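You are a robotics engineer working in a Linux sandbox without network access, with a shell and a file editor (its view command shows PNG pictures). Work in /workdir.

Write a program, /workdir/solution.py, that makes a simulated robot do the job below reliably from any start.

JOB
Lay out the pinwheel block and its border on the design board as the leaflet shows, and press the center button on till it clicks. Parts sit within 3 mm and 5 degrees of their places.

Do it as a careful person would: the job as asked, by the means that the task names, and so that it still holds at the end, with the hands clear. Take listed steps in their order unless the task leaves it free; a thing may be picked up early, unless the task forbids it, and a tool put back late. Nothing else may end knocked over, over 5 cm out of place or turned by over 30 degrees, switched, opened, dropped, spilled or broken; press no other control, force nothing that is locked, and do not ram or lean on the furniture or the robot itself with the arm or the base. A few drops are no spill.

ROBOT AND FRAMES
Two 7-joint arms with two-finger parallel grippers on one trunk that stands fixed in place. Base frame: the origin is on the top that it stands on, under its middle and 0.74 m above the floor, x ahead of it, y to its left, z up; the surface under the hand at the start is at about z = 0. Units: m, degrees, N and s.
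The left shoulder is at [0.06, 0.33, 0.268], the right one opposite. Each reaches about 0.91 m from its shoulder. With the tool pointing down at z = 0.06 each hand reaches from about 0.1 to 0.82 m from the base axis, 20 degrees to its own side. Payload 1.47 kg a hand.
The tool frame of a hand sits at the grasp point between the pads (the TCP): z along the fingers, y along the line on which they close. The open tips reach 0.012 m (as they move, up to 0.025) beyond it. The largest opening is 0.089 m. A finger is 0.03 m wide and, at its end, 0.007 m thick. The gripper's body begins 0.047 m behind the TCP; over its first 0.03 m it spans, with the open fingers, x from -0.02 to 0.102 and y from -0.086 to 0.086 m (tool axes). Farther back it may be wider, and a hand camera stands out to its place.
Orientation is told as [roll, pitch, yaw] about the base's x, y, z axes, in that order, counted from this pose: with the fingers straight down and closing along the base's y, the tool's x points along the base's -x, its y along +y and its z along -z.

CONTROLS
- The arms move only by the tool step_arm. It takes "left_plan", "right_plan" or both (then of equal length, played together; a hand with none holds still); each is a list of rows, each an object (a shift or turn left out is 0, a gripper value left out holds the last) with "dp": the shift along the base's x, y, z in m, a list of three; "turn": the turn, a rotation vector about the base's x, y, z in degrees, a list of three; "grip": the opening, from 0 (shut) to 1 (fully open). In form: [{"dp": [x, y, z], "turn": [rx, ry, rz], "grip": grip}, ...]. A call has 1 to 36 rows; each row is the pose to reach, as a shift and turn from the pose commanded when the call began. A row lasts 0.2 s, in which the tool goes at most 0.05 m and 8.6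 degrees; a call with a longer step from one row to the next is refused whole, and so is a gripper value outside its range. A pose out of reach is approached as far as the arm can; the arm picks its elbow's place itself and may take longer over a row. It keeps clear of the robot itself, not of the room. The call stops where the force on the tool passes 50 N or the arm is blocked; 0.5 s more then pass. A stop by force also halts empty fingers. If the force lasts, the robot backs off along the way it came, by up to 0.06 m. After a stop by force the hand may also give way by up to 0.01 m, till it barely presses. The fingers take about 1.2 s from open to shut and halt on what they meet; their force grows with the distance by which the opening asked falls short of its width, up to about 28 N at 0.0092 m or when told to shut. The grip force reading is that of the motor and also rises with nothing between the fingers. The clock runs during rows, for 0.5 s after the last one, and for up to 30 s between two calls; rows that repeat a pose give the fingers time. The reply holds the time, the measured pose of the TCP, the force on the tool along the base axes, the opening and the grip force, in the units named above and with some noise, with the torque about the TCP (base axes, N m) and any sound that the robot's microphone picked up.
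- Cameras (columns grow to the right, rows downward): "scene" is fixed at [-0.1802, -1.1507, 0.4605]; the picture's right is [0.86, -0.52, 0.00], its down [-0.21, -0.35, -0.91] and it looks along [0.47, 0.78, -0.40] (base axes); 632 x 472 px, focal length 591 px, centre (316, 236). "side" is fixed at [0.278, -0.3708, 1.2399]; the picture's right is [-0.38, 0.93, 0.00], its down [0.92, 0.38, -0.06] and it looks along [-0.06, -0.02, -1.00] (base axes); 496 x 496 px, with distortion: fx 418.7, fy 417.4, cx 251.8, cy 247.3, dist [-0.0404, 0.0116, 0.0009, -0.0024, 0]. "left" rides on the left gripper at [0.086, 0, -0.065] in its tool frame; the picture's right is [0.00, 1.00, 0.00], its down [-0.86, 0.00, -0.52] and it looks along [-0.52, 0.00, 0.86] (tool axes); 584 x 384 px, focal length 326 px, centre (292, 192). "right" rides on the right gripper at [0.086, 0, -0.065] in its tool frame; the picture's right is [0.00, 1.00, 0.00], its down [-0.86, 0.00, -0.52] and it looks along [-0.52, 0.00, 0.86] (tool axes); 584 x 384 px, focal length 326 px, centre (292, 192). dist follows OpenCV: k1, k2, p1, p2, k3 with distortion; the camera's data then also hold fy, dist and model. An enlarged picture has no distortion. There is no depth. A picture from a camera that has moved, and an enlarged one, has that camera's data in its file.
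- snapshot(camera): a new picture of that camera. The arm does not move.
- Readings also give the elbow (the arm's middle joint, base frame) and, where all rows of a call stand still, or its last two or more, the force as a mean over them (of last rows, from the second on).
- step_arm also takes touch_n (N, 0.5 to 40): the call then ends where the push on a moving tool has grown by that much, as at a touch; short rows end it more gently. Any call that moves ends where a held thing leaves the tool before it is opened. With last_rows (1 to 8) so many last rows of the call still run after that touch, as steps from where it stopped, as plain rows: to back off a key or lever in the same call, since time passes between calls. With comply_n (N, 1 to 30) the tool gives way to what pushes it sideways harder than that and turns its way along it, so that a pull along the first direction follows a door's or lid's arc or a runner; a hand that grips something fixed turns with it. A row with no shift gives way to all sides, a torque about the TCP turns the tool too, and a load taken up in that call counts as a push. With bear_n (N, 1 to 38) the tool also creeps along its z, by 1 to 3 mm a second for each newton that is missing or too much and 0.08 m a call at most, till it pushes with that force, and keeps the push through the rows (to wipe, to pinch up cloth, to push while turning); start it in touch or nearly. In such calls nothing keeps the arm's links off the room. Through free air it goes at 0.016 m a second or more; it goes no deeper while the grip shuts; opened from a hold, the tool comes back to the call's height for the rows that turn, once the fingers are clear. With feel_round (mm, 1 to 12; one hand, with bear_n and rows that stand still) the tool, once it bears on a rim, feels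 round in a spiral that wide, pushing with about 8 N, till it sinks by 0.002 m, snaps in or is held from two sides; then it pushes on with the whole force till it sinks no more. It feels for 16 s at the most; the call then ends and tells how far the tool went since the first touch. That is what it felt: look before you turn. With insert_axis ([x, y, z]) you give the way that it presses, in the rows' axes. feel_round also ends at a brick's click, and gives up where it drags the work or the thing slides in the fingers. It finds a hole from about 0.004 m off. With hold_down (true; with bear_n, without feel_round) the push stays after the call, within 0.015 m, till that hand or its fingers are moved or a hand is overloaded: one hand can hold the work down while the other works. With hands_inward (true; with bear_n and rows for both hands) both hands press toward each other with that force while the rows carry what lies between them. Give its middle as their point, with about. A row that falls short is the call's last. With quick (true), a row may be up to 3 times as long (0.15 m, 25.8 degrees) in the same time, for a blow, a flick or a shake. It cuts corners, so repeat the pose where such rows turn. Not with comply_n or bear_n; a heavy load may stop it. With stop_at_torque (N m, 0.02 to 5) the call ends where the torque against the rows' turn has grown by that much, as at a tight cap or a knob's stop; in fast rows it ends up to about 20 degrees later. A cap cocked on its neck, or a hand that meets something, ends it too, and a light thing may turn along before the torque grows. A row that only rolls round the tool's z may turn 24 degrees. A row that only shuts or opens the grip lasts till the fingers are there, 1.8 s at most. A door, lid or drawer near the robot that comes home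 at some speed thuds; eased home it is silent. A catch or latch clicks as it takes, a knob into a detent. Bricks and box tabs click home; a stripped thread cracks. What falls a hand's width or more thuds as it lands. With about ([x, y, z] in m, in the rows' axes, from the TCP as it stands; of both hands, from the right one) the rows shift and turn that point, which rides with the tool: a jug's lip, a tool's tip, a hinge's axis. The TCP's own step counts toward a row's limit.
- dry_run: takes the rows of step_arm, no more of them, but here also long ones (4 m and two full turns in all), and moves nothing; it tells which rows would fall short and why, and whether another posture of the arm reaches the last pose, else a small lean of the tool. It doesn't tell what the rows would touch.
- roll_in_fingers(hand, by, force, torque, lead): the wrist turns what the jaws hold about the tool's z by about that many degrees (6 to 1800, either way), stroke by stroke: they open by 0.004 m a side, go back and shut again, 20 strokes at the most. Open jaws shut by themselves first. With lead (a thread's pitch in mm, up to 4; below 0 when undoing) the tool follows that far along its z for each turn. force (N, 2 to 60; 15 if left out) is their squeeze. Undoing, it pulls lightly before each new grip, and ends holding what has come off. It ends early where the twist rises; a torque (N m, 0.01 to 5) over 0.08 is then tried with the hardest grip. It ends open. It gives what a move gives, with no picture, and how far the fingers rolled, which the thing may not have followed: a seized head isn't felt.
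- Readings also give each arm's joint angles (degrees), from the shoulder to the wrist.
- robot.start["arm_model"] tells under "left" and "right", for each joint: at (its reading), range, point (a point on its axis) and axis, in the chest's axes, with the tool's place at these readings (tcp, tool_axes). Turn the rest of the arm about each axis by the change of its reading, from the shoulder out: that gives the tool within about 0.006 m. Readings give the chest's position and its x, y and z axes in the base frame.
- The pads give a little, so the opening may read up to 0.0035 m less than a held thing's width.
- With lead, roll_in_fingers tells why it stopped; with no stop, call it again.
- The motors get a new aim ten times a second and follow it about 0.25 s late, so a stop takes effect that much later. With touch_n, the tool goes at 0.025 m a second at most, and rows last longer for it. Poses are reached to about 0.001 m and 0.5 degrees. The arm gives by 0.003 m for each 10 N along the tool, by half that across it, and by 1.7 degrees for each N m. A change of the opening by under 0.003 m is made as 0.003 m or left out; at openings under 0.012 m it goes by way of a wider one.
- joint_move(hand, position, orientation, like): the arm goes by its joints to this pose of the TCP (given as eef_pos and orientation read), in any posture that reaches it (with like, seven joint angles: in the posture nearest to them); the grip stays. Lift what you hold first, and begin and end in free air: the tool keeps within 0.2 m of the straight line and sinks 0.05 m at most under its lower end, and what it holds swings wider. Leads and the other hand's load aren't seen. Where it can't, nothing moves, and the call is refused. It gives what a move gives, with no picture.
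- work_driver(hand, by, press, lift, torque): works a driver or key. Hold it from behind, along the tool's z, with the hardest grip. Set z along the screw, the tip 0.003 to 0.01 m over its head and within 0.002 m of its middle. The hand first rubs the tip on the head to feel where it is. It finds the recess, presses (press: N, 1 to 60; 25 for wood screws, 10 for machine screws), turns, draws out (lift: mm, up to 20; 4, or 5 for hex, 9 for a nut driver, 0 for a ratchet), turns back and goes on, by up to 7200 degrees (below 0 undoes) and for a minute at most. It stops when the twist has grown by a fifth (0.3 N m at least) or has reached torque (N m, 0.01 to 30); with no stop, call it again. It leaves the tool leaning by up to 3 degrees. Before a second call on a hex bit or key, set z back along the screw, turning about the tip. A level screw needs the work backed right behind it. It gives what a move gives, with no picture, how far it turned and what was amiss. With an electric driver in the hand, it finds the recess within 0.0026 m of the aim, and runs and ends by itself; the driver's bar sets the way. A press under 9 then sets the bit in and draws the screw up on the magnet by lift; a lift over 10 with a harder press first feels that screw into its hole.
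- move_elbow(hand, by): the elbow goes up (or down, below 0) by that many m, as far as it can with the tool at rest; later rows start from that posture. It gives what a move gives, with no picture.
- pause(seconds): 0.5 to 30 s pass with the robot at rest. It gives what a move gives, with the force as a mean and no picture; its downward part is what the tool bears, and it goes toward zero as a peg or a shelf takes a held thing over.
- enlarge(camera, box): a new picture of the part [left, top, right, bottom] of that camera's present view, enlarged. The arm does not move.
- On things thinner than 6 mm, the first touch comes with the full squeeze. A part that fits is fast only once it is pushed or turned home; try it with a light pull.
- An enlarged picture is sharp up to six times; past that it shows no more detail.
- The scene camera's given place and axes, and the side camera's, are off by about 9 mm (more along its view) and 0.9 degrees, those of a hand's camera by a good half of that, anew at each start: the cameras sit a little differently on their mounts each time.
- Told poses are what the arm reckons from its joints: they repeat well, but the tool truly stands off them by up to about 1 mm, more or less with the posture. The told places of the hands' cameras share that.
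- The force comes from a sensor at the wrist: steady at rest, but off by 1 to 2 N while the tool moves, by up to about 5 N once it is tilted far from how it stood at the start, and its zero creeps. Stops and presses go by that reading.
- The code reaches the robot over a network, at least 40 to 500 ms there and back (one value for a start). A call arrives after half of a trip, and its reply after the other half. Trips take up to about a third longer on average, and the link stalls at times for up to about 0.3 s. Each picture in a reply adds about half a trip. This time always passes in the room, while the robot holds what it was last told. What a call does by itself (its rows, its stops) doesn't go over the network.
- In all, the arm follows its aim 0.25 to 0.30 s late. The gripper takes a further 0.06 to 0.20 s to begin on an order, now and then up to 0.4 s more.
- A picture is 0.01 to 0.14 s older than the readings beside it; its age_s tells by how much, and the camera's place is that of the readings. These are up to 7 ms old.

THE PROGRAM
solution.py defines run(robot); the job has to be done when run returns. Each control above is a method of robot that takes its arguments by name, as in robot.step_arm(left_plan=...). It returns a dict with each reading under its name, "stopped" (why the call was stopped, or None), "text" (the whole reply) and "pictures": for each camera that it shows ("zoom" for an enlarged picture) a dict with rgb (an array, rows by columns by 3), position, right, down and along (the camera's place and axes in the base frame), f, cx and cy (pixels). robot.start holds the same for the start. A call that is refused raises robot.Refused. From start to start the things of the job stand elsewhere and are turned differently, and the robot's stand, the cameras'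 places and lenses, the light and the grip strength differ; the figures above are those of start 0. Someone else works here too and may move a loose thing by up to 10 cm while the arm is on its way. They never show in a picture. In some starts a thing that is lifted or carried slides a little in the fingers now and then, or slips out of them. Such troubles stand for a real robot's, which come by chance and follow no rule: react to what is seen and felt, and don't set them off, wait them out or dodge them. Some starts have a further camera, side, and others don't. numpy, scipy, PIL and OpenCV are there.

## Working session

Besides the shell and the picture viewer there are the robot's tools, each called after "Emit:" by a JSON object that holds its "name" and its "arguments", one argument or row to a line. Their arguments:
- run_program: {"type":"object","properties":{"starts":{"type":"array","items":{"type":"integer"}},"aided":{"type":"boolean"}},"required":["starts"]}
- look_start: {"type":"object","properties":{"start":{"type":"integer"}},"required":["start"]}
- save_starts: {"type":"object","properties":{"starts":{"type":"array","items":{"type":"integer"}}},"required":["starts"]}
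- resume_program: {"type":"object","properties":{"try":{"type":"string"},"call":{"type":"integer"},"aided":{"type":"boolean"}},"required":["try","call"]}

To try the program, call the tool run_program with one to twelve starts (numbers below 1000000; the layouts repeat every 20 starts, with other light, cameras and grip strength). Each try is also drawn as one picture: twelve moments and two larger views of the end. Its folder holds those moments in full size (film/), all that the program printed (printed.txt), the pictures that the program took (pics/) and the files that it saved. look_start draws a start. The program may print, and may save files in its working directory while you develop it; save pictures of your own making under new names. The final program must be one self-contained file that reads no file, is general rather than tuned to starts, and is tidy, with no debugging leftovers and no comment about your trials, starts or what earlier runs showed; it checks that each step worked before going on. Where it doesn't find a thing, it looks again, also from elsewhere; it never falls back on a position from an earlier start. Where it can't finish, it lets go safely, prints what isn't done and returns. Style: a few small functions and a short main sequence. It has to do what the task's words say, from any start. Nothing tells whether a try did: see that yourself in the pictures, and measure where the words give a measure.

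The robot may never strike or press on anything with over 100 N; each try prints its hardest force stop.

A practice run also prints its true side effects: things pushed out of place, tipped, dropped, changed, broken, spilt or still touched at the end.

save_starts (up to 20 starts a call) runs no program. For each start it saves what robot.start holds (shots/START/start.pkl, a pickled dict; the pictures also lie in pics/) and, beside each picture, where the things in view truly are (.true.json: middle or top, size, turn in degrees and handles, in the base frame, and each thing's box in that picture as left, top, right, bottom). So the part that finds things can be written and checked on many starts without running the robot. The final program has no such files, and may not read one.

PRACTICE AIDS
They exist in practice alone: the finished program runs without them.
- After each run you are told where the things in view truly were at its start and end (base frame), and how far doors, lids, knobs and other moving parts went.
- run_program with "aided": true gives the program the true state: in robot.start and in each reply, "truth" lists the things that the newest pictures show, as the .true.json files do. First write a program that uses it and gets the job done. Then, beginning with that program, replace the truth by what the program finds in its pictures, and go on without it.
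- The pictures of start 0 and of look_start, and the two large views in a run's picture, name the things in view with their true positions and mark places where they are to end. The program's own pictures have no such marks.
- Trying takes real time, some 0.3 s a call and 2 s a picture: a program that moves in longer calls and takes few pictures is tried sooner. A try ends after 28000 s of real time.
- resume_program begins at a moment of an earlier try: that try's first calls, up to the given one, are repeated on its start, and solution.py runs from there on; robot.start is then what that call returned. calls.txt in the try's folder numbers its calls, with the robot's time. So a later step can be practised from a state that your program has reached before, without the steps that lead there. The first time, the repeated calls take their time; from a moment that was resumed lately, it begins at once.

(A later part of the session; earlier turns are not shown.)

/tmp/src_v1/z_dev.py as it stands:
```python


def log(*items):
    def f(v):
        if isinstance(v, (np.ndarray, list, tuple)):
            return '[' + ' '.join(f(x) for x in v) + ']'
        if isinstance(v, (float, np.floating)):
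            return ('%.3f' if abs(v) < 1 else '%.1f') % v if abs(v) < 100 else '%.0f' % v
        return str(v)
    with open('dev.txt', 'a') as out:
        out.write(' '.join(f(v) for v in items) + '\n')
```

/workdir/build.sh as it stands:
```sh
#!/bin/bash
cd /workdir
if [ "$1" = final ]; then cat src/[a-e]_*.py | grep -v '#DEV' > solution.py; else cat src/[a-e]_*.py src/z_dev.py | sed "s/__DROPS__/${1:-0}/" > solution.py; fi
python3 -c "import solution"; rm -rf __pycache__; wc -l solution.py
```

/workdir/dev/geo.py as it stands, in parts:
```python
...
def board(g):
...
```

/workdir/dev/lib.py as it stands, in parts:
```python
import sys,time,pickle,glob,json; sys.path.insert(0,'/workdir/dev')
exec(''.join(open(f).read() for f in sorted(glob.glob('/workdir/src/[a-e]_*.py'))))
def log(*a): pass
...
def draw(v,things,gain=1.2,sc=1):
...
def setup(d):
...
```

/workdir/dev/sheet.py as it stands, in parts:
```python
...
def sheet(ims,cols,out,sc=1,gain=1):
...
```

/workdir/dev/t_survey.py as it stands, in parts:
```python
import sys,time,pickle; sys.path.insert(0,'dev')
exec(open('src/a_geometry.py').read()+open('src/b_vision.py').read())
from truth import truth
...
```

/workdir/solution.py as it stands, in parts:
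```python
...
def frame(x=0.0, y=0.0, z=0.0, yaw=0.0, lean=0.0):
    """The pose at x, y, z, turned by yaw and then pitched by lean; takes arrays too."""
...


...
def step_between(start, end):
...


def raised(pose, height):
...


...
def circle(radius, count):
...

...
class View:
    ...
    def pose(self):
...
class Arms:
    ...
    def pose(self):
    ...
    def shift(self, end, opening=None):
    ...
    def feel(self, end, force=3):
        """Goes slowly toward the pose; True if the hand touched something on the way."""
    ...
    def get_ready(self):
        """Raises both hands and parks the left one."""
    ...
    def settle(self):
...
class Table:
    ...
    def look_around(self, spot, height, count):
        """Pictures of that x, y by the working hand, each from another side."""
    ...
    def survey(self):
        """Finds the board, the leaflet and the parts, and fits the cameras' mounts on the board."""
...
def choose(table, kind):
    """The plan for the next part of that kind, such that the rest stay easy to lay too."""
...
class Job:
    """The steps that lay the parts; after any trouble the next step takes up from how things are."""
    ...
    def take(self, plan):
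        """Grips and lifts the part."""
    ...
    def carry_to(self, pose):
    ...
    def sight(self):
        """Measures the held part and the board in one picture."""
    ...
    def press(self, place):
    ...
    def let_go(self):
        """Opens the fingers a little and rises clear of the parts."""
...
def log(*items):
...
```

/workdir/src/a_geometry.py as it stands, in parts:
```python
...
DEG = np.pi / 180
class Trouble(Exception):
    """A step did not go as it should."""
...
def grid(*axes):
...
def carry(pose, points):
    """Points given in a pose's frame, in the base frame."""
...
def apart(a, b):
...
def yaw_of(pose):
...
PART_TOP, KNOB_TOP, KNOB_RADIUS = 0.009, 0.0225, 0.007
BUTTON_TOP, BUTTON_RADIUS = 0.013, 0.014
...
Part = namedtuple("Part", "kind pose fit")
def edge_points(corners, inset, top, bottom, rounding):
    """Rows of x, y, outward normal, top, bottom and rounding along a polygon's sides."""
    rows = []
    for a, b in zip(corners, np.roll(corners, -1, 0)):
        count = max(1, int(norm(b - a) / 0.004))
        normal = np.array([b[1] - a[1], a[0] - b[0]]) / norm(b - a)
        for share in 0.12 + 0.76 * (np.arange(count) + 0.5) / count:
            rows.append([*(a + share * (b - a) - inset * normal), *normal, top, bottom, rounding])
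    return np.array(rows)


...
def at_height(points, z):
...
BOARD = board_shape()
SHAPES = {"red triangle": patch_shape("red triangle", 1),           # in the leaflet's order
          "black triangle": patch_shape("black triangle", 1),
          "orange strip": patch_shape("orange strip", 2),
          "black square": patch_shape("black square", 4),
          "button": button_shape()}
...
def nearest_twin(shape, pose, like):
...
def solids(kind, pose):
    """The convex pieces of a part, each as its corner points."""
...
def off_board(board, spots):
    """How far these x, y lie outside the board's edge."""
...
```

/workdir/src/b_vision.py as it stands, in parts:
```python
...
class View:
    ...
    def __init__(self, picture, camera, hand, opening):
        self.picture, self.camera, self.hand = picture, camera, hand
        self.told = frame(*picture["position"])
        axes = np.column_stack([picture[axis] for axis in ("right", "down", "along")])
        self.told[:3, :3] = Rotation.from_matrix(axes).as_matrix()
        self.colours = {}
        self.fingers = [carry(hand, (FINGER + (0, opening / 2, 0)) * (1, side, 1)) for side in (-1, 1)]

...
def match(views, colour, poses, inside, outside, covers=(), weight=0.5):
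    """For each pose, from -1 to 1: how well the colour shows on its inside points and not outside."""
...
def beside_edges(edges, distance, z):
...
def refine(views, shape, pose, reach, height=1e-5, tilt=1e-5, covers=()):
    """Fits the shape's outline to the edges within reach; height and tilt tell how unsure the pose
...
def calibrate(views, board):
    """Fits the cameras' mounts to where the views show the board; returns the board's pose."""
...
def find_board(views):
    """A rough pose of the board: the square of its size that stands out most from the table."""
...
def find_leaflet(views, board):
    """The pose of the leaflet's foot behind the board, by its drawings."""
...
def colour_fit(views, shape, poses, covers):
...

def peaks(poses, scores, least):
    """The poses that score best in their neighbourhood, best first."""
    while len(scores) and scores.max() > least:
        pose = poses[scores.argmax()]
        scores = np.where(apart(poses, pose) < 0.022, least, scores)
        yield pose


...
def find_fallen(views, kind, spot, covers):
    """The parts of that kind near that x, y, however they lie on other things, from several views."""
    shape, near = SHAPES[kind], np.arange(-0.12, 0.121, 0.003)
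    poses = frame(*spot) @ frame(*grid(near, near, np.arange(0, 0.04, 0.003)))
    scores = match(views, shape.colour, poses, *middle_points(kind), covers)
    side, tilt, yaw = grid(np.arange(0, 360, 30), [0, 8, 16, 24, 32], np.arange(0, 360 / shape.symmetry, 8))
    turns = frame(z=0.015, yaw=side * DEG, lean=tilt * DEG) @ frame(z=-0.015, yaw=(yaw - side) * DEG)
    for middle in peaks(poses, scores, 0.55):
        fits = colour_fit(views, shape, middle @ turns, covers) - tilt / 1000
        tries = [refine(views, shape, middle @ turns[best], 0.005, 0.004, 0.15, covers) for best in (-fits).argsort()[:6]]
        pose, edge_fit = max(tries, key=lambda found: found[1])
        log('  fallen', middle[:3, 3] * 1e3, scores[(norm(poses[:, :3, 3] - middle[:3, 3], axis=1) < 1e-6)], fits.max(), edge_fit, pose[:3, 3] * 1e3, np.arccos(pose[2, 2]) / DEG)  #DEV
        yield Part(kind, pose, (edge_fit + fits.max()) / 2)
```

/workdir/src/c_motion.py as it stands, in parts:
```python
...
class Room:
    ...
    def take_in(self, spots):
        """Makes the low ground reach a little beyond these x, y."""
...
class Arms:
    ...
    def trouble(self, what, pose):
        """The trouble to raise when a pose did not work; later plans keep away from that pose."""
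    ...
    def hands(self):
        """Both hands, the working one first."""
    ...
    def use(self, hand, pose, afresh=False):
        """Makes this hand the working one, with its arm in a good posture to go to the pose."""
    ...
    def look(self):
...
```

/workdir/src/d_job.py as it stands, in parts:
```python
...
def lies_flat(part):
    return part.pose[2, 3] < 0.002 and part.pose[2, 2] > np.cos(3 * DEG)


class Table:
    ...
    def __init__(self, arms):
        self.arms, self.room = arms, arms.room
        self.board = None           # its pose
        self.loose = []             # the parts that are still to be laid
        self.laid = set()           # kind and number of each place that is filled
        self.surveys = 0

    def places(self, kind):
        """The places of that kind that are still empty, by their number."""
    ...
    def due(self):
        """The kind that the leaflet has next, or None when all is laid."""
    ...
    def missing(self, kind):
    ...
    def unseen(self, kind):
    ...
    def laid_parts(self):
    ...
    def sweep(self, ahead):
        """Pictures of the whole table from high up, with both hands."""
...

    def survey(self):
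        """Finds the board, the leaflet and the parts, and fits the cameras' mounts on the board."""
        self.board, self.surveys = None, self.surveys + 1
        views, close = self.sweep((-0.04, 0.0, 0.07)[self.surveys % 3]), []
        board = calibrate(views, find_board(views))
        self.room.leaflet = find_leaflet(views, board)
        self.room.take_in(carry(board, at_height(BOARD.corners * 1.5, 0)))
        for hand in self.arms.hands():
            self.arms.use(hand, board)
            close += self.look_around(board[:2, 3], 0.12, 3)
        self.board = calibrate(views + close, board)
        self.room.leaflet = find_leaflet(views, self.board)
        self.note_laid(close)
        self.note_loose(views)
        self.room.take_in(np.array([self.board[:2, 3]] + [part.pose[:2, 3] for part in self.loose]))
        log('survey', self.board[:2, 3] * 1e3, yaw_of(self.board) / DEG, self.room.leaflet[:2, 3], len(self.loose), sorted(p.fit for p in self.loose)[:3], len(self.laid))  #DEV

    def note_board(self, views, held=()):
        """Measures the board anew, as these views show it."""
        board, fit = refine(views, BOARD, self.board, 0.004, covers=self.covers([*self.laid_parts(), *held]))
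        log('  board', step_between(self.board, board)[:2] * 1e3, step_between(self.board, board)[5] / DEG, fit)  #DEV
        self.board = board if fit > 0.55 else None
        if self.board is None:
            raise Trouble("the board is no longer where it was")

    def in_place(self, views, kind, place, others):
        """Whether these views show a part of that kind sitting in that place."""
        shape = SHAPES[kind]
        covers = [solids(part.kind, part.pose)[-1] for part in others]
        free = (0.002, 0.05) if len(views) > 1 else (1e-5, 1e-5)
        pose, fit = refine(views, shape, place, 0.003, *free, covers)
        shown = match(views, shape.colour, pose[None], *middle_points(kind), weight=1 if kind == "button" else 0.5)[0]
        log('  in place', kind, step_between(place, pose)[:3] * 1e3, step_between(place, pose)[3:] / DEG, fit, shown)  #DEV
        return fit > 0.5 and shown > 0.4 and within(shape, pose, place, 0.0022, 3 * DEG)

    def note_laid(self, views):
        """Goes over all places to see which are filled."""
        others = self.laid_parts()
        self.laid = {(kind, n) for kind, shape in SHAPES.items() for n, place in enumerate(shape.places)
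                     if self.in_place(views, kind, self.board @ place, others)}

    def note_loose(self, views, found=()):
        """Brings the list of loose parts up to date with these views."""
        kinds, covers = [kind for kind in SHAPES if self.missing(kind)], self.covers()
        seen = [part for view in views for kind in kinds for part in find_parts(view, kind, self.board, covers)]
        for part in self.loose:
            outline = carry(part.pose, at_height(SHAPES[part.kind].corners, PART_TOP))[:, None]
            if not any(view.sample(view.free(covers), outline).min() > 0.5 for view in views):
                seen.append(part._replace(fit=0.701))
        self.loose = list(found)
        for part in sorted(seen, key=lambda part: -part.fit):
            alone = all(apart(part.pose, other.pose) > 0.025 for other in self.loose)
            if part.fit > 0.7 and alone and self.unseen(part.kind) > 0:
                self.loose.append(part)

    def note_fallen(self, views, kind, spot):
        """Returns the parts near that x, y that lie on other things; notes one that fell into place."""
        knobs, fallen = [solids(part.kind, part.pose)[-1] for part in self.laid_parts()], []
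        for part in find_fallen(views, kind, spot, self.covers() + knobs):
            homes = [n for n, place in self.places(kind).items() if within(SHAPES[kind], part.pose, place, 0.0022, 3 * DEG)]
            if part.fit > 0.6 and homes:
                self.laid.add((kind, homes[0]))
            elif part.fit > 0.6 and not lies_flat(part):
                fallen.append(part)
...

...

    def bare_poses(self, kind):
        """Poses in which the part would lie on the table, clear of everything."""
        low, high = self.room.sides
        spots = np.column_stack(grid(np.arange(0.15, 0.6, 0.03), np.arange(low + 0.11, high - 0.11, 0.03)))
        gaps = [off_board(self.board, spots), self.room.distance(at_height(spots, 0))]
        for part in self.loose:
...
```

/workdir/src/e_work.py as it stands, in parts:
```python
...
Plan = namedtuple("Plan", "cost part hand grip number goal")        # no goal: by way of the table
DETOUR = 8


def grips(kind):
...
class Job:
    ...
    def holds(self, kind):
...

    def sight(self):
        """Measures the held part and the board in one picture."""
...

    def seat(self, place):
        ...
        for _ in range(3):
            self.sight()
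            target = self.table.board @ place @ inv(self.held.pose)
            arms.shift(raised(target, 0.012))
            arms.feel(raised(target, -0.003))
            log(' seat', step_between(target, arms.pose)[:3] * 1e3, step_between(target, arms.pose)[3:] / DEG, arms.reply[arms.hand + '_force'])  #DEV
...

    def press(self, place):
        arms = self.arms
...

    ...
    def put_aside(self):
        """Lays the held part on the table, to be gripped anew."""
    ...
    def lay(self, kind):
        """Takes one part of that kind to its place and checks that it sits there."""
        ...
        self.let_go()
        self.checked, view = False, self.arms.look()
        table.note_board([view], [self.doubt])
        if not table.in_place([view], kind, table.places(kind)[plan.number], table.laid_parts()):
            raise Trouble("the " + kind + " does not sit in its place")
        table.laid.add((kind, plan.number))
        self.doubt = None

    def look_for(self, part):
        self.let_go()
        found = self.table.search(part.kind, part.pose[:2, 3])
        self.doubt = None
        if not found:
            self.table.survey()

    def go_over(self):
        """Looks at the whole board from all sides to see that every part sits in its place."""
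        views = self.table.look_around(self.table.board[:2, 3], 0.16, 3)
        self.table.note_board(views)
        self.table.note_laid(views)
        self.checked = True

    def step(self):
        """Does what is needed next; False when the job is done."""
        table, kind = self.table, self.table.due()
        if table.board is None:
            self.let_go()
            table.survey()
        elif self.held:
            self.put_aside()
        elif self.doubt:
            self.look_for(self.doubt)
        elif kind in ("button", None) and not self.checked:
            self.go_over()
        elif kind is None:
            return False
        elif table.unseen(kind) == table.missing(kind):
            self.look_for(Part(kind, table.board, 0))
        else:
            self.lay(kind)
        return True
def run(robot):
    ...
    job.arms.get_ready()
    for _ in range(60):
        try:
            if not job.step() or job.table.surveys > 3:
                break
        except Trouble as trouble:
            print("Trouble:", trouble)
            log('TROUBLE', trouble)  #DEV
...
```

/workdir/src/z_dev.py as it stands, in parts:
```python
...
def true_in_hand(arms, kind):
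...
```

Emit:
{"name": "run_program", "arguments": {
  "starts": [2],
  "aided": true
}}

```text
start 2: the program crashed; ended at 240 s after 114 calls; force stops 0; side effects: pw red1 is still touched; picture: runs/015_start2/film.png
truly, at the start (base frame, m): design board middle [0.342, 0.003, 0.014], turned -90.0 degrees; red triangle patch middle [0.206, 0.242, 0.012], turned -82.0 degrees; red triangle patch middle [0.313, 0.288, 0.012], turned 82.0 degrees; red triangle patch middle [0.45, 0.209, 0.012], turned -88.0 degrees; red triangle patch middle [0.442, 0.287, 0.012], turned 81.0 degrees; black triangle patch middle [0.307, -0.226, 0.012], turned -98.0 degrees; black triangle patch middle [0.159, -0.231, 0.012], turned 5.0 degrees; black triangle patch middle [0.637, -0.182, 0.012], turned -49.0 degrees; black triangle patch middle [0.484, -0.217, 0.012], turned 84.0 degrees; orange border strip middle [0.391, 0.376, 0.012], turned -90.0 degrees; orange border strip middle [0.109, 0.435, 0.012], turned -83.0 degrees; orange border strip middle [0.308, -0.326, 0.012], turned -99.0 degrees; orange border strip middle [0.31, -0.41, 0.012], turned -89.0 degrees; black corner square middle [0.321, 0.502, 0.012], turned -3.0 degrees; black corner square middle [0.519, 0.519, 0.012], turned 144.0 degrees; black corner square middle [0.456, -0.317, 0.012], turned 77.0 degrees
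truly, at the end (base frame, m): design board middle [0.314, 0.007, 0.014], turned -89.0 degrees; red triangle patch middle [0.206, 0.242, 0.012], turned -82.0 degrees; red triangle patch middle [0.352, 0.046, 0.042], turned 1.0 degrees; red triangle patch middle [0.45, 0.209, 0.012], turned -88.0 degrees; red triangle patch middle [0.442, 0.287, 0.012], turned 81.0 degrees; black triangle patch middle [0.307, -0.226, 0.012], turned -98.0 degrees; black triangle patch middle [0.159, -0.231, 0.012], turned 5.0 degrees; black triangle patch middle [0.637, -0.182, 0.012], turned -49.0 degrees; black triangle patch middle [0.484, -0.217, 0.012], turned 84.0 degrees; orange border strip middle [0.391, 0.376, 0.012], turned -90.0 degrees; orange border strip middle [0.109, 0.435, 0.012], turned -83.0 degrees; orange border strip middle [0.308, -0.326, 0.012], turned -99.0 degrees; orange border strip middle [0.31, -0.41, 0.012], turned -89.0 degrees; black corner square middle [0.321, 0.502, 0.012], turned -3.0 degrees; black corner square middle [0.519, 0.519, 0.012], turned 144.0 degrees; black corner square middle [0.456, -0.317, 0.012], turned 77.0 degrees
Traceback (most recent call last):
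  File "solution.py", line 1155, in run
    target = table.board @ place @ inv(job.held.pose)
             ~~~~~~~~~~~~^~~~~~~
ValueError: matmul: Input operand 0 does not have enough dimensions (has 0, gufunc core with signature (n?,k),(k,m?)->(n?,m?) requires 1)
```

```bash
cd /workdir && grep -E ' X|button|push| T |board' runs/015_start2/dev.txt | grep -v -E 'in place|board .* 0\.[89][0-9]$' | cut -c1-260
```

```text
 18 X red triangle 0 [1.4 1.4 4.3]
 18 X  round [-1.9 0.05 -0.39] [-0.07 0.21 -0.53] [0.10 0.20 0.50] 10.2 {'stopped': 'stopped in row 2 (left hand): it sank and bears again, or is held from two sides; the commanded pose is now the measured one', 'the left tool went since the first touch': [-0.
 19 X red triangle 1 [0.42 2.0 3.3]
 19 X  round [-4.6 4.0 -0.58] [-0.07 0.07 -2.3] [3.7 -2.1 5.2] 18.3 {'stopped': None, 'the left tool went since the first touch': [-0.0051, 0.0025, -0.0035]}
 20   board [-6.7 5.1] 0.64 0.79
 20 X red triangle 2 [-4.4 3.1 4.3]
 20 X  round [-5.0 0.10 -0.68] [-0.01 0.30 -1.2] [-0.40 -0.10 3.5] 18.7 {'stopped': None, 'the left tool went since the first touch': [-0.0009, -0.0029, -0.0046]}
 21 X red triangle 3 [-1.8 -0.39 4.3]
 21 X  round [-2.3 -2.0 -0.78] [0.03 0.09 0.34] [-1.0 -0.10 0.60] 13.6 {'stopped': 'stopped in row 2 (left hand): it sank and bears again, or is held from two sides; the commanded pose is now the measured one', 'the left tool went since the first touch': [-0.0
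 22 X red triangle 4 [0.22 -1.5 3.0]
 22 X  round [-9.3 -0.39 -0.67] [-0.62 -0.09 2.1] [3.8 -2.8 3.9] 18.1 {'stopped': None, 'the left tool went since the first touch': [-0.0098, 0.0012, -0.0036]}
 23   board [0.20 0.48] 0.31 0.39
 23 T the board is no longer where it was
```

```bash
cd /workdir && ./build.sh >/dev/null && cat >> solution.py <<'EOF'

def run(robot):
    job = Job(robot); arms=job.arms; table=job.table
    arms.get_ready(); table.survey()
    for kind in ('red triangle','black triangle','orange strip','black square'):
        plan=choose(table,kind); job.take(plan); job.carry_to(plan.goal); place=inv(table.board)@plan.goal
        for k in range(7):
            try: job.sight()
            except Trouble as t: log('T',t)
            target = table.board @ place @ inv(job.held.pose)
            off=frame(*(circle(0.0013,6)[k] if k<6 else (0,0)))
            arms.shift(raised(off@target,0.008)); res=[]
            for i in range(3):
                arms.feel(raised(off@target,-0.003),3+2*i); arms.settle()
                res+=[step_between(target, arms.pose)[:3] * 1e3,arms.reply[arms.hand + '_force'][2]]
                if arms.pose[2,3]<target[2,3]+0.001: break
            log('X',kind,k,*res)
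            if k<6: arms.shift(raised(arms.pose,0.025))
        job.let_go(); job.doubt=None; table.laid.add((kind,plan.number))
    kind='button'
    plan=choose(table,kind); job.take(plan); job.carry_to(plan.goal); place=inv(table.board)@plan.goal
    job.press(place); job.let_go(); table.look_around(table.board[:2,3],0.08,2)
EOF
echo
```

```text
(no output)
```

Emit:
{"name": "run_program", "arguments": {
  "starts": [2],
  "aided": true
}}

```text
start 2: the program crashed; ended at 198 s after 135 calls; force stops 0; side effects: none; picture: runs/016_start2/film.png
truly, at the start (base frame, m): design board middle [0.342, 0.003, 0.014], turned -90.0 degrees; red triangle patch middle [0.206, 0.242, 0.012], turned -82.0 degrees; red triangle patch middle [0.313, 0.288, 0.012], turned 82.0 degrees; red triangle patch middle [0.45, 0.209, 0.012], turned -88.0 degrees; red triangle patch middle [0.442, 0.287, 0.012], turned 81.0 degrees; black triangle patch middle [0.307, -0.226, 0.012], turned -98.0 degrees; black triangle patch middle [0.159, -0.231, 0.012], turned 5.0 degrees; black triangle patch middle [0.637, -0.182, 0.012], turned -49.0 degrees; black triangle patch middle [0.484, -0.217, 0.012], turned 84.0 degrees; orange border strip middle [0.391, 0.376, 0.012], turned -90.0 degrees; orange border strip middle [0.109, 0.435, 0.012], turned -83.0 degrees; orange border strip middle [0.308, -0.326, 0.012], turned -99.0 degrees; orange border strip middle [0.31, -0.41, 0.012], turned -89.0 degrees; black corner square middle [0.321, 0.502, 0.012], turned -3.0 degrees; black corner square middle [0.519, 0.519, 0.012], turned 144.0 degrees; black corner square middle [0.456, -0.317, 0.012], turned 77.0 degrees
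truly, at the end (base frame, m): design board middle [0.342, 0.003, 0.014], turned -90.0 degrees; red triangle patch middle [0.206, 0.242, 0.012], turned -82.0 degrees; red triangle patch middle [0.383, 0.042, 0.021], turned 0.0 degrees; red triangle patch middle [0.45, 0.209, 0.012], turned -88.0 degrees; red triangle patch middle [0.442, 0.287, 0.012], turned 81.0 degrees; black triangle patch middle [0.238, -0.229, 0.012], turned -103.0 degrees; black triangle patch middle [0.159, -0.231, 0.012], turned 5.0 degrees; black triangle patch middle [0.637, -0.182, 0.012], turned -49.0 degrees; black triangle patch middle [0.484, -0.217, 0.012], turned 84.0 degrees; orange border strip middle [0.391, 0.376, 0.012], turned -90.0 degrees; orange border strip middle [0.109, 0.435, 0.012], turned -83.0 degrees; orange border strip middle [0.308, -0.326, 0.012], turned -99.0 degrees; orange border strip middle [0.31, -0.41, 0.012], turned -89.0 degrees; black corner square middle [0.321, 0.502, 0.012], turned -3.0 degrees; black corner square middle [0.519, 0.519, 0.012], turned 144.0 degrees; black corner square middle [0.456, -0.317, 0.012], turned 77.0 degrees
Traceback (most recent call last):
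  File "solution.py", line 1150, in run
    plan=choose(table,kind); job.take(plan); job.carry_to(plan.goal); place=inv(table.board)@plan.goal
                             ~~~~~~~~^^^^^^
  File "solution.py", line 919, in take
    raise arms.trouble("the fingers missed the " + kind, target)
<run_path>.Trouble: the fingers missed the black triangle
```

```bash
cd /workdir && grep -E ' X|button|push| T |board' runs/016_start2/dev.txt | grep -v -E 'in place|board .* 0\.[89][0-9]$' | cut -c1-200
```

```text
 18 X red triangle 0 [1.6 0.29 3.7] 0.40 [1.5 0.29 3.6] 0.00 [0.95 -0.11 3.4] 0.10
 19 X red triangle 1 [0.48 0.74 0.11] 0.20
 20 X red triangle 2 [-0.66 0.05 -0.28] 0.40
 21 X red triangle 3 [-1.1 -0.79 4.7] 0.20 [-0.76 -0.79 4.3] -0.10 [-0.46 -0.69 3.9] 0.10
 22 X red triangle 4 [0.40 -1.2 4.3] -0.40 [0.70 -0.81 3.3] 0.00 [0.60 -0.81 3.2] 0.10
 23 X red triangle 5 [0.44 -0.52 2.7] -0.60 [0.54 -0.72 0.03] 0.10
 24 X red triangle 6 [-0.25 -0.13 -0.06] 0.30
```

```bash
cd /workdir && cat > /tmp/t.py <<'EOF'
exec(open('/workdir/dev/lib.py').read())
cams,V,b=setup('runs/013_start1')
laid=[Part(k,b@p,1) for k in list(SHAPES)[:3] for p in SHAPES[k].places]+[Part('black square',b@p,1) for p in SHAPES['black square'].places[:3]]
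cov=[s for p in laid for s in solids(p.kind,p.pose)]
ims=[]
for i in (110,111,112,113):
    v=V[i]; p,f=refine([v],BOARD,b,0.004,covers=cov); print(i,step_between(b,p)*1e3,f)
    ims.append(draw(v,[(BOARD,p,cov)]))
sheet(ims,2,'/tmp/a.png',1)
EOF
python3 /tmp/t.py
```

```text
110 [-0.96  0.09 -0.   -0.   -0.    1.23] 1.0
111 [-0.34  0.32 -0.   -0.    0.   -0.51] 1.0
112 [-0.18 -0.99  0.   -0.    0.   -0.41] 0.9489795918367347
113 [ 1.97 -1.35 -0.   -0.   -0.    0.38] 1.0
```

View /tmp/a.png

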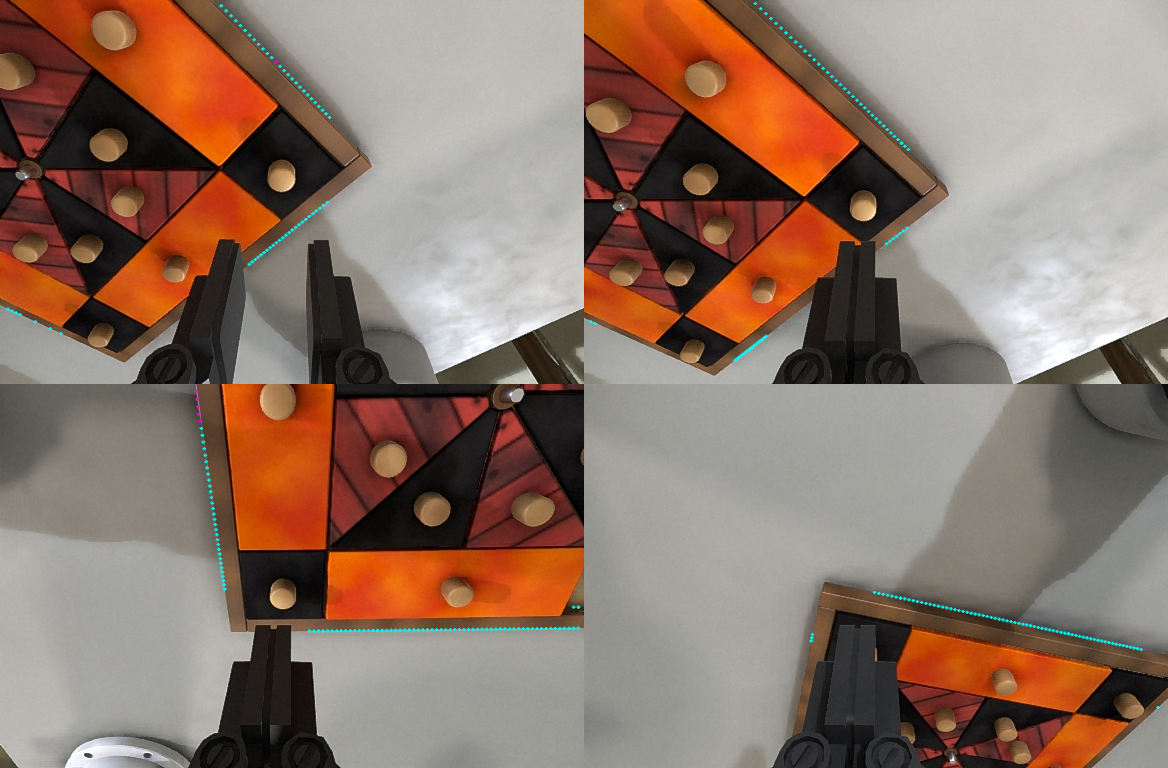

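```bash
cd /workdir && python3 - <<'EOF'
def sub(path, a, b, n=1):
    s=open(path).read(); assert a in s, (path,a); open(path,'w').write(s.replace(a,b,n))
def cut(path, a, b, new):
    s=open(path).read(); i=s.index(a); j=s.index(b,i); open(path,'w').write(s[:i]+new+s[j:])
A,B,C,D,E=['src/'+n for n in('a_geometry.py','b_vision.py','c_motion.py','d_job.py','e_work.py')]
sub(A,'''        count = max(1, int(norm(b - a) / 0.004))
        normal = np.array([b[1] - a[1], a[0] - b[0]]) / norm(b - a)
        for share in 0.12 + 0.76 * (np.arange(count) + 0.5) / count:
''','''        length = norm(b - a)
        count, ends = max(1, int(length / 0.004)), min(0.12, 0.009 / length)
        normal = np.array([b[1] - a[1], a[0] - b[0]]) / length
        for share in ends + (1 - 2 * ends) * (np.arange(count) + 0.5) / count:
''')
sub(B,'''def peaks(''','''def offset_from(views, kind, place, covers):
    """How far the knob or the button shows from that place; a metre if the part does not show there."""
    shape, near = SHAPES[kind], np.arange(-0.006, 0.0061, 0.0005)
    if kind == "button":
        pattern = [at_height(circle(BUTTON_RADIUS + d, 24), BUTTON_TOP - 0.001) for d in (-0.001, 0.001)]
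    else:
        pattern = [at_height(circle(KNOB_RADIUS + d, 24), KNOB_TOP - 0.003) for d in (0.001, -0.001)]
    poses = place @ frame(*grid(near, near))
    scores = match(views, shape.colour, poses, *pattern, covers)
    best = poses[scores > scores.max() - 0.02]
    face = match(views, shape.colour, place[None], beside_edges(shape.edges, -0.005, shape.top), pattern[1], covers, 1)
    log('  offset', kind, (best.mean(0) - place)[:2, 3] * 1e3, scores.max(), face[0])  #DEV
    return apart(best.mean(0), place) if scores.max() > 0.3 and face[0] > 0.6 else 1.0


def peaks(''')
EOF
cat > /tmp/t.py <<'EOF'
exec(open('/workdir/dev/lib.py').read())
out=[]
def log(*a): out.append(a)
cams,V,b=setup('runs/013_start1')
kinds=list(SHAPES)
for i,kind,n,nl in ((19,0,2,0),(23,0,1,0),(28,0,3,0),(34,0,0,0),(39,1,3,1),(43,1,2,1),(47,1,0,1),(51,1,1,1),(58,1,1,1),(62,2,3,2),(66,2,2,2),(71,2,0,2),(76,2,1,2),(84,3,0,3),(98,3,1,3),(105,3,1,3),(110,3,2,3)):
    laid=[Part(k,b@p,1) for k in kinds[:kind+1] for p in SHAPES[k].places]
    cov=[s for p in laid for s in solids(p.kind,p.pose)]
    v=V[i]; p,f=refine([v],BOARD,b,0.004,covers=cov)
    res=[]
    for m in range(4):
        knobs=[solids(q.kind,q.pose)[-1] for q in laid if apart(q.pose,b@SHAPES[kinds[kind]].places[m])>0.01]
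        d=offset_from([v],kinds[kind],p@SHAPES[kinds[kind]].places[m],knobs); o=out[-1]
        res.append('%s(%.1f %.2f %.2f)'%('*' if m==n else ' ',norm(o[2]),o[3],o[4]))
    print(i,kinds[kind],round(f,2),*res)
EOF
python3 /tmp/t.py
```

```text
19 red triangle 0.96  (0.3 0.00 -0.36)  (1.3 0.10 -0.72) *(0.4 0.50 1.00)  (0.0 0.01 -0.99)
23 red triangle 0.97  (0.0 0.01 -0.98) *(0.0 0.01 -0.98)  (2.3 0.15 0.59)  (0.8 0.57 1.00)
28 red triangle 0.98  (0.0 0.00 -1.00)  (0.8 0.64 0.91)  (0.0 0.00 0.38) *(2.7 0.51 0.91)
34 red triangle 0.94 *(1.9 0.55 1.00)  (0.8 0.59 0.90)  (2.8 0.54 1.00)  (2.0 0.19 0.58)
39 black triangle 0.89  (5.0 0.15 -0.61)  (4.8 0.11 -0.94)  (4.6 0.12 -0.58) *(4.3 0.52 0.89)
43 black triangle 0.97  (6.9 0.04 -0.32)  (4.0 0.12 -0.89) *(0.4 0.51 1.00)  (1.3 0.62 0.63)
47 black triangle 1.0 *(5.5 0.56 0.93)  (2.0 0.12 -0.55)  (2.0 0.55 0.91)  (7.8 0.60 1.00)
51 black triangle 0.98  (2.2 0.24 0.81) *(2.2 0.52 0.91)  (3.9 0.43 0.79)  (5.5 0.20 0.42)
58 black triangle 1.0  (6.0 0.61 1.00) *(4.5 0.56 1.00)  (1.8 0.64 0.67)  (4.6 0.12 0.42)
62 orange strip 0.98  (0.0 0.00 -0.25)  (0.0 0.00 -0.08)  (2.7 0.11 -0.57) *(1.9 0.56 0.90)
66 orange strip 1.0  (0.0 0.00 0.00)  (7.4 0.04 -0.47) *(2.4 0.54 0.99)  (0.0 0.00 0.23)
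71 orange strip 0.93 *(5.2 0.54 0.98)  (0.0 0.00 -1.00)  (0.0 0.00 0.18)  (6.7 0.11 0.40)
76 orange strip 0.95  (0.0 0.00 0.28) *(0.4 0.55 0.92)  (1.2 0.31 0.58)  (0.0 0.00 0.16)
84 black square 0.93 *(5.5 0.53 1.00)  (4.4 0.16 -0.83)  (3.6 0.13 -0.98)  (0.0 0.00 0.00)
98 black square 0.98  (0.0 0.00 0.00) *(2.0 0.51 1.00)  (2.0 0.00 -0.38)  (0.0 0.00 0.00)
105 black square 0.87  (0.0 0.00 0.07) *(5.7 0.55 1.00)  (0.0 0.00 0.00)  (0.0 0.00 -0.33)
110 black square 1.0  (0.0 0.00 0.00)  (3.1 0.22 0.74) *(4.9 0.58 1.00)  (0.0 0.00 0.00)
```

```bash
cd /workdir && cat > /tmp/ed.py <<'EOF'
def sub(path, a, b, n=1):
    s=open(path).read(); assert a in s, (path,a); open(path,'w').write(s.replace(a,b,n))
def cut(path, a, b, new):
    s=open(path).read(); i=s.index(a); j=s.index(b,i) if b else len(s); open(path,'w').write(s[:i]+new+s[j:])
A,B,C,D,E=['/workdir/src/'+n for n in('a_geometry.py','b_vision.py','c_motion.py','d_job.py','e_work.py')]
EOF
cp /tmp/ed.py dev/ed.py; python3 - <<'EOF'
exec(open('/workdir/dev/ed.py').read())
cut(B,'def offset_from(','def peaks(','''def offset_from(view, kind, place, covers):
    """How far the knob, or the button, shows from that place, and how clearly it shows."""
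    shape, near, ring = SHAPES[kind], np.arange(-0.006, 0.0061, 0.0005), circle(1, 32)
    radius, low, high = (BUTTON_RADIUS, 0, BUTTON_TOP) if kind == "button" else (KNOB_RADIUS, PART_TOP, KNOB_TOP)
    facing = ring @ carry(inv(place), view.pose[None, :3, 3])[0, :2] > 0
    inner, outer = (np.c_[ring * (radius + d), np.where(facing, low, high - 0.002)] for d in (-0.001, 0.001))
    poses = place @ frame(*grid(near, near))
    scores = match([view], shape.colour, poses, *((inner, outer) if kind == "button" else (outer, inner)), covers)
    best = poses[scores > scores.max() - 0.03].mean(0)
    face = match([view], shape.colour, place[None], beside_edges(shape.edges, -0.005, shape.top), inner, covers, 1)
    log('  offset', kind, (best - place)[:2, 3] * 1e3, scores.max(), face[0])  #DEV
    return apart(best, place), min(scores.max(), face[0])


''')
EOF
sed -i 's/offset_from(\[v\]/offset_from(v/' /tmp/t.py; python3 /tmp/t.py
```

```text
19 red triangle 0.96  (0.2 0.00 -0.36)  (0.7 0.10 -0.72) *(0.9 0.80 1.00)  (0.0 0.01 -0.99)
23 red triangle 0.97  (0.0 0.01 -0.98) *(0.0 0.01 -0.98)  (1.8 0.16 0.59)  (0.8 0.80 1.00)
28 red triangle 0.98  (0.0 0.01 -1.00)  (0.6 0.86 0.91)  (0.0 0.00 0.38) *(2.0 0.83 0.91)
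34 red triangle 0.94 *(0.3 0.88 1.00)  (0.0 0.81 0.90)  (1.5 0.78 1.00)  (2.2 0.22 0.58)
39 black triangle 0.89  (3.4 0.15 -0.61)  (5.7 0.11 -0.94)  (0.2 0.08 -0.58) *(1.0 0.76 0.89)
43 black triangle 0.97  (6.0 0.03 -0.32)  (2.0 0.11 -0.89) *(1.0 0.89 1.00)  (0.9 0.54 0.63)
47 black triangle 1.0 *(0.7 0.84 0.93)  (1.5 0.10 -0.55)  (1.1 0.91 0.91)  (1.0 0.89 1.00)
51 black triangle 0.98  (0.9 0.60 0.81) *(0.5 0.92 0.91)  (1.9 0.76 0.79)  (0.8 0.50 0.42)
58 black triangle 1.0  (1.5 0.96 1.00) *(1.4 0.90 1.00)  (1.8 0.67 0.67)  (4.6 0.11 0.42)
62 orange strip 0.98  (0.0 0.00 -0.25)  (0.0 0.00 -0.08)  (3.4 0.08 -0.57) *(0.0 0.90 0.90)
66 orange strip 1.0  (0.0 0.00 0.00)  (7.2 0.06 -0.47) *(0.5 0.92 0.99)  (0.0 0.00 0.23)
71 orange strip 0.93 *(0.5 0.79 0.98)  (0.0 0.00 -1.00)  (0.0 0.00 0.18)  (5.9 0.07 0.40)
76 orange strip 0.95  (0.0 0.00 0.28) *(1.3 0.78 0.92)  (2.8 0.37 0.58)  (0.0 0.00 0.16)
84 black square 0.93 *(1.0 0.74 1.00)  (5.6 0.06 -0.83)  (3.7 0.10 -0.98)  (0.0 0.00 0.00)
98 black square 0.98  (0.0 0.00 0.00) *(0.9 0.77 1.00)  (2.2 0.00 -0.38)  (0.0 0.00 0.00)
105 black square 0.87  (0.0 0.00 0.07) *(0.3 0.63 1.00)  (0.0 0.00 0.00)  (0.9 0.00 -0.33)
110 black square 1.0  (0.0 0.00 0.00)  (1.4 0.41 0.74) *(1.3 0.83 1.00)  (0.0 0.00 0.00)
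```

```bash
cd /workdir && python3 - <<'EOF'
exec(open('/workdir/dev/ed.py').read())
sub(D,'''    return part.pose[2, 3] < 0.002 and part.pose[2, 2] > np.cos(3 * DEG)''','''    return part.pose[2, 3] < 0.0035 and part.pose[2, 2] > np.cos(5 * DEG)''')
sub(D,'''        self.board = None           # its pose
''','''        self.board = None           # its pose
        self.stale = True           # whether the whole table has to be looked at
''')
cut(D,'    def survey(self):','    def note_loose(','''    def survey(self):
        """Finds the board, the leaflet and the parts."""
        self.stale, self.surveys = True, self.surveys + 1
        views = self.sweep((-0.04, 0.0, 0.07)[self.surveys % 3])
        board = find_board(views)
        if self.laid:
            self.board = nearest_twin(BOARD, board, self.board)
            self.note_board(self.look_around(board[:2, 3], 0.16, 2), reach=0.012)
        else:
            self.board = self.fit_cameras(views, board)
        self.room.leaflet = find_leaflet(views, self.board)
        self.note_loose(views)
        self.room.take_in(np.array([self.board[:2, 3]] + [part.pose[:2, 3] for part in self.loose]))
        self.stale = False
        log('survey', self.board[:2, 3] * 1e3, yaw_of(self.board) / DEG, self.room.leaflet[:2, 3], len(self.loose), sorted(p.fit for p in self.loose)[:3], len(self.laid))  #DEV

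    def fit_cameras(self, views, board):
        """Fits the cameras' mounts on the empty board, seen from high up and close by; returns its pose."""
        board, close = calibrate(views, board), []
        self.room.leaflet = find_leaflet(views, board)
        self.room.take_in(carry(board, at_height(BOARD.corners * 1.5, 0)))
        for hand in self.arms.hands():
            self.arms.use(hand, board)
            close += self.look_around(board[:2, 3], 0.12, 3)
        return calibrate(views + close, board)

    def note_board(self, views, others=(), reach=0.005):
        """Measures the board in each view, and shifts the views to agree with the last."""
        for view in views:
            covers = self.covers([*self.laid_parts(), *others])
            board, fit = refine([view], BOARD, self.board, reach, covers=covers)
            log('  board', step_between(self.board, board)[:2] * 1e3, step_between(self.board, board)[5] / DEG, fit)  #DEV
            view.board = board if fit > 0.5 else None
        views = [view for view in views if view.board is not None]
        if not views:
            self.stale = True
            raise Trouble("the board is no longer where it was")
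        self.board = views[-1].board
        for view in views:
            view.told = self.board @ inv(view.board) @ view.told

    def sits(self, views, kind, number):
        """Whether the view that shows it best has a part of that kind sitting in that place."""
        place = self.board @ SHAPES[kind].places[number]
        knobs = [solids(part.kind, part.pose)[-1] for part in self.laid_parts() if apart(part.pose, place) > 0.01]
        offset, clear = max((offset_from(view, kind, place, knobs) for view in views), key=lambda seen: seen[1])
        log(' sits', kind, number, offset * 1e3, clear)  #DEV
        return offset < 0.0026 and clear > 0.5

    def amiss(self):
        """Goes over all laid parts; returns kind and number of one that does not sit in its place."""
        views = self.look_around(self.board[:2, 3], 0.16, 3)
        self.note_board(views)
        for kind, number in sorted(self.laid):
            if not self.sits(views, kind, number):
                close = self.look_around((self.board @ SHAPES[kind].places[number])[:2, 3], 0.12, 2)
                self.note_board(close)
                if not self.sits(close, kind, number):
                    return kind, number
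        return None

''')
cut(D,'    def note_fallen(','    def bare_poses(','''    def fallen(self, views, kind, spot):
        """The part of that kind near that x, y that lies on other things, in a list, if there is one."""
        laid = self.laid_parts()
        covers = self.covers() + [solids(part.kind, part.pose)[-1] for part in laid]
        found = [part for part in find_fallen(views, kind, spot, covers) if part.fit > 0.6 and not lies_flat(part)
                 and all(norm((part.pose - other.pose)[:3, 3]) > 0.008 for other in laid)]
        return sorted(found, key=lambda part: -part.fit)[:1]

    def search(self, kind, spot):
        """Looks for a part round that x, y: from close by, from higher up and at last everywhere."""
        self.loose = [part for part in self.loose if lies_flat(part) and norm(part.pose[:2, 3] - spot) > 0.02]
        for height in (0.12, 0.24):
            views = self.look_around(spot, height, 3)
            if off_board(self.board, spot) < 0.03:
                self.note_board(views)
            self.note_loose(views, self.fallen(views, kind, spot))
            if self.unseen(kind) <= 0:
                return
        self.stale = True

''')
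sub(D,'''gaps = [off_board(self.board, spots), self''','''gaps = [off_board(self.board, spots) - 0.1 * self.stale, self''')
sub(B,"""    log('  offset', kind, (best - place)[:2, 3] * 1e3, scores.max(), face[0])  #DEV\n""",'')
sub(B,'''        self.colours = {}
''','''        self.colours, self.board = {}, None
''')
sub(B,'''    for middle in peaks(poses, scores, 0.55):
        fits = colour_fit(views, shape, middle @ turns, covers) - tilt / 1000
''','''    for middle in peaks(poses, scores, 0.55):
        fits = colour_fit(views, shape, middle @ turns, covers) - tilt / 1000
        if fits.max() < 0.55:
            continue
''')
cut(E,'    def sight(self):','    def press(','''    def sight(self, place):
        """Measures the held part and the board in one picture; returns the hand's pose that seats it."""
        view, (kind, held, _) = self.arms.look(), self.held
        pose, fit = refine([view], SHAPES[kind], view.hand @ held, 0.003)
        slide = (inv(view.hand) @ pose - held)[:2, 3]
        log(' sight', slide * 1e3, step_between(view.hand @ held, pose)[5] / DEG, fit, true_in_hand(self.arms, kind))  #DEV
        if fit < 0.5 or not self.holds(kind) or abs(slide[0]) > 0.0015 or abs(slide[1]) > 0.003:
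            raise Trouble("the " + kind + " slid in the fingers")
        self.held = Part(kind, inv(view.hand) @ pose, fit)
        self.table.note_board([view], [Part(kind, pose, fit)])
        return self.table.board @ place @ inv(self.held.pose)

    def sink(self, target):
        """Feels down toward the target for as long as the part gives way; returns the height left."""
        arms, left = self.arms, 0.012
        while left > 0.001:
            arms.feel(raised(target, -0.003))
            arms.settle()
            before, left = left, arms.pose[2, 3] - target[2, 3]
            log(' sink', step_between(target, arms.pose)[:3] * 1e3, arms.reply[arms.hand + '_force'][2])  #DEV
            if before - left < 0.0005:
                break
        return left

    def seat(self, place):
        """Sets the held patch into its pocket, given in the board's frame, trying round about if it catches."""
        for offset in TRIES:
            target = frame(*offset) @ self.sight(place)
            self.arms.shift(raised(target, 0.011))
            if self.sink(target) < 0.001:
                return
            self.arms.shift(raised(target, 0.014))
        raise self.arms.trouble("the " + self.held.kind + " does not go into its pocket", target)

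''')
sub(E,'''        self.sight()
        target = self.table.board @ place @ inv(self.held.pose)
        arms.shift(raised(target, 0.014))
        touched''','''        target = self.sight(place)
        arms.shift(raised(target, 0.014))
        touched''')
sub(E,'DETOUR = 8\n','DETOUR = 8\nTRIES = np.vstack([np.zeros((2, 2)), circle(0.0009, 4)])\n')
cut(E,'        self.checked, view = False','def run(','''        self.checked, view = False, self.arms.look()
        table.note_board([view], [self.doubt])
        if not table.sits([view], kind, plan.number):
            raise Trouble("the " + kind + " does not sit in its place")
        table.laid.add((kind, plan.number))
        self.doubt = None

    def look_for(self, part):
        self.let_go()
        self.table.search(part.kind, part.pose[:2, 3])
        self.doubt = None

    def go_over(self):
        """Makes sure that all patches sit in their places before the button locks them."""
        amiss = self.table.amiss()
        self.checked = amiss is None
        if amiss:
            self.table.laid.remove(amiss)
            self.doubt = Part(amiss[0], self.table.places(amiss[0])[amiss[1]], 0)

    def step(self):
        """Does what is needed next."""
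        table, kind = self.table, self.table.due()
        if self.held:
            self.put_aside()
        elif table.stale:
            self.let_go()
            table.survey()
        elif self.doubt:
            self.look_for(self.doubt)
        elif kind == "button" and not self.checked:
            self.go_over()
        elif table.unseen(kind) == table.missing(kind):
            self.look_for(Part(kind, table.board, 0))
        else:
            self.lay(kind)


''')
cut(E,'    for _ in range(60):','        except Trouble','''    for _ in range(60):
        if job.table.due() is None or job.table.surveys > 3:
            break
        try:
            job.step()
''')
EOF
./build.sh
```

```text
1185 solution.py
```

Emit:
{"name": "run_program", "arguments": {
  "starts": [2],
  "aided": true
}}

```text
start 2: the program crashed; ended at 1091 s after 835 calls; force stops 0; side effects: none; picture: runs/017_start2/film.png
truly, at the start (base frame, m): design board middle [0.342, 0.003, 0.014], turned -90.0 degrees; red triangle patch middle [0.206, 0.242, 0.012], turned -82.0 degrees; red triangle patch middle [0.313, 0.288, 0.012], turned 82.0 degrees; red triangle patch middle [0.45, 0.209, 0.012], turned -88.0 degrees; red triangle patch middle [0.442, 0.287, 0.012], turned 81.0 degrees; black triangle patch middle [0.307, -0.226, 0.012], turned -98.0 degrees; black triangle patch middle [0.159, -0.231, 0.012], turned 5.0 degrees; black triangle patch middle [0.637, -0.182, 0.012], turned -49.0 degrees; black triangle patch middle [0.484, -0.217, 0.012], turned 84.0 degrees; orange border strip middle [0.391, 0.376, 0.012], turned -90.0 degrees; orange border strip middle [0.109, 0.435, 0.012], turned -83.0 degrees; orange border strip middle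 [0.308, -0.326, 0.012], turned -99.0 degrees; orange border strip middle [0.31, -0.41, 0.012], turned -89.0 degrees; black corner square middle [0.321, 0.502, 0.012], turned -3.0 degrees; black corner square middle [0.519, 0.519, 0.012], turned 144.0 degrees; black corner square middle [0.456, -0.317, 0.012], turned 77.0 degrees
truly, at the end (base frame, m): design board middle [0.343, 0.003, 0.014], turned -90.0 degrees; red triangle patch middle [0.302, -0.035, 0.021], turned -180.0 degrees; red triangle patch middle [0.383, 0.04, 0.021], turned 0.0 degrees; red triangle patch middle [0.381, -0.038, 0.021], turned -90.0 degrees; red triangle patch middle [0.305, 0.044, 0.021], turned 90.0 degrees; black triangle patch middle [0.383, -0.035, 0.021], turned -90.0 degrees; black triangle patch middle [0.302, 0.04, 0.021], turned 90.0 degrees; black triangle patch middle [0.38, 0.043, 0.021], turned 0.0 degrees; black triangle patch middle [0.306, -0.037, 0.021], turned -180.0 degrees; orange border strip middle [0.342, 0.104, 0.021], turned -90.0 degrees; orange border strip middle [0.445, 0.003, 0.021], turned -180.0 degrees; orange border strip middle [0.342, -0.098, 0.021], turned -90.0 degrees; orange border strip middle [0.241, 0.002, 0.021], turned -180.0 degrees; black corner square middle [0.241, 0.104, 0.021], turned 0.0 degrees; black corner square middle [0.444, 0.104, 0.021], turned 0.0 degrees; black corner square middle [0.241, -0.099, 0.021], turned 90.0 degrees
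Trouble: the black triangle slid in the fingers
Trouble: the orange strip does not sit in its place
Trouble: the black square does not go into its pocket
Trouble: the black square does not go into its pocket
Trouble: the board is no longer where it was
Trouble: the button does not sit in its place
Trouble: the button does not sit in its place
Trouble: the fingers missed the button
Traceback (most recent call last):
  File "solution.py", line 1124, in run
    job.step()
    ~~~~~~~~^^
  File "solution.py", line 1108, in step
    self.look_for(self.doubt)
    ~~~~~~~~~~~~~^^^^^^^^^^^^
  File "solution.py", line 1088, in look_for
    self.table.search(part.kind, part.pose[:2, 3])
    ~~~~~~~~~~~~~~~~~^^^^^^^^^^^^^^^^^^^^^^^^^^^^^
  File "solution.py", line 846, in search
    views = self.look_around(spot, height, 3)
  File "solution.py", line 754, in look_around
    arms.travel(poses[(cost + effort(arms.hand, arms.pose, poses)).argmin()], 0)
    ~~~~~~~~~~~^^^^^^^^^^^^^^^^^^^^^^^^^^^^^^^^^^^^^^^^^^^^^^^^^^^^^^^^^^^^^^^^^
  File "solution.py", line 628, in travel
    self.go([*self.room.route(self.hand, self.aims[self.hand], end, load)[:-1], end], opening)
    ~~~~~~~^^^^^^^^^^^^^^^^^^^^^^^^^^^^^^^^^^^^^^^^^^^^^^^^^^^^^^^^^^^^^^^^^^^^^^^^^^^^^^^^^^^
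  File "solution.py", line 618, in go
    stopped = self.follow(poses, opening)
  File "solution.py", line 594, in follow
    self.reply = self.robot.step_arm(**self.rows(chunk, **extra), **options)
                 ~~~~~~~~~~~~~~~~~~~^^^^^^^^^^^^^^^^^^^^^^^^^^^^^^^^^^^^^^^^
Refused: row 1 steps farther than a row can; nothing moved
```

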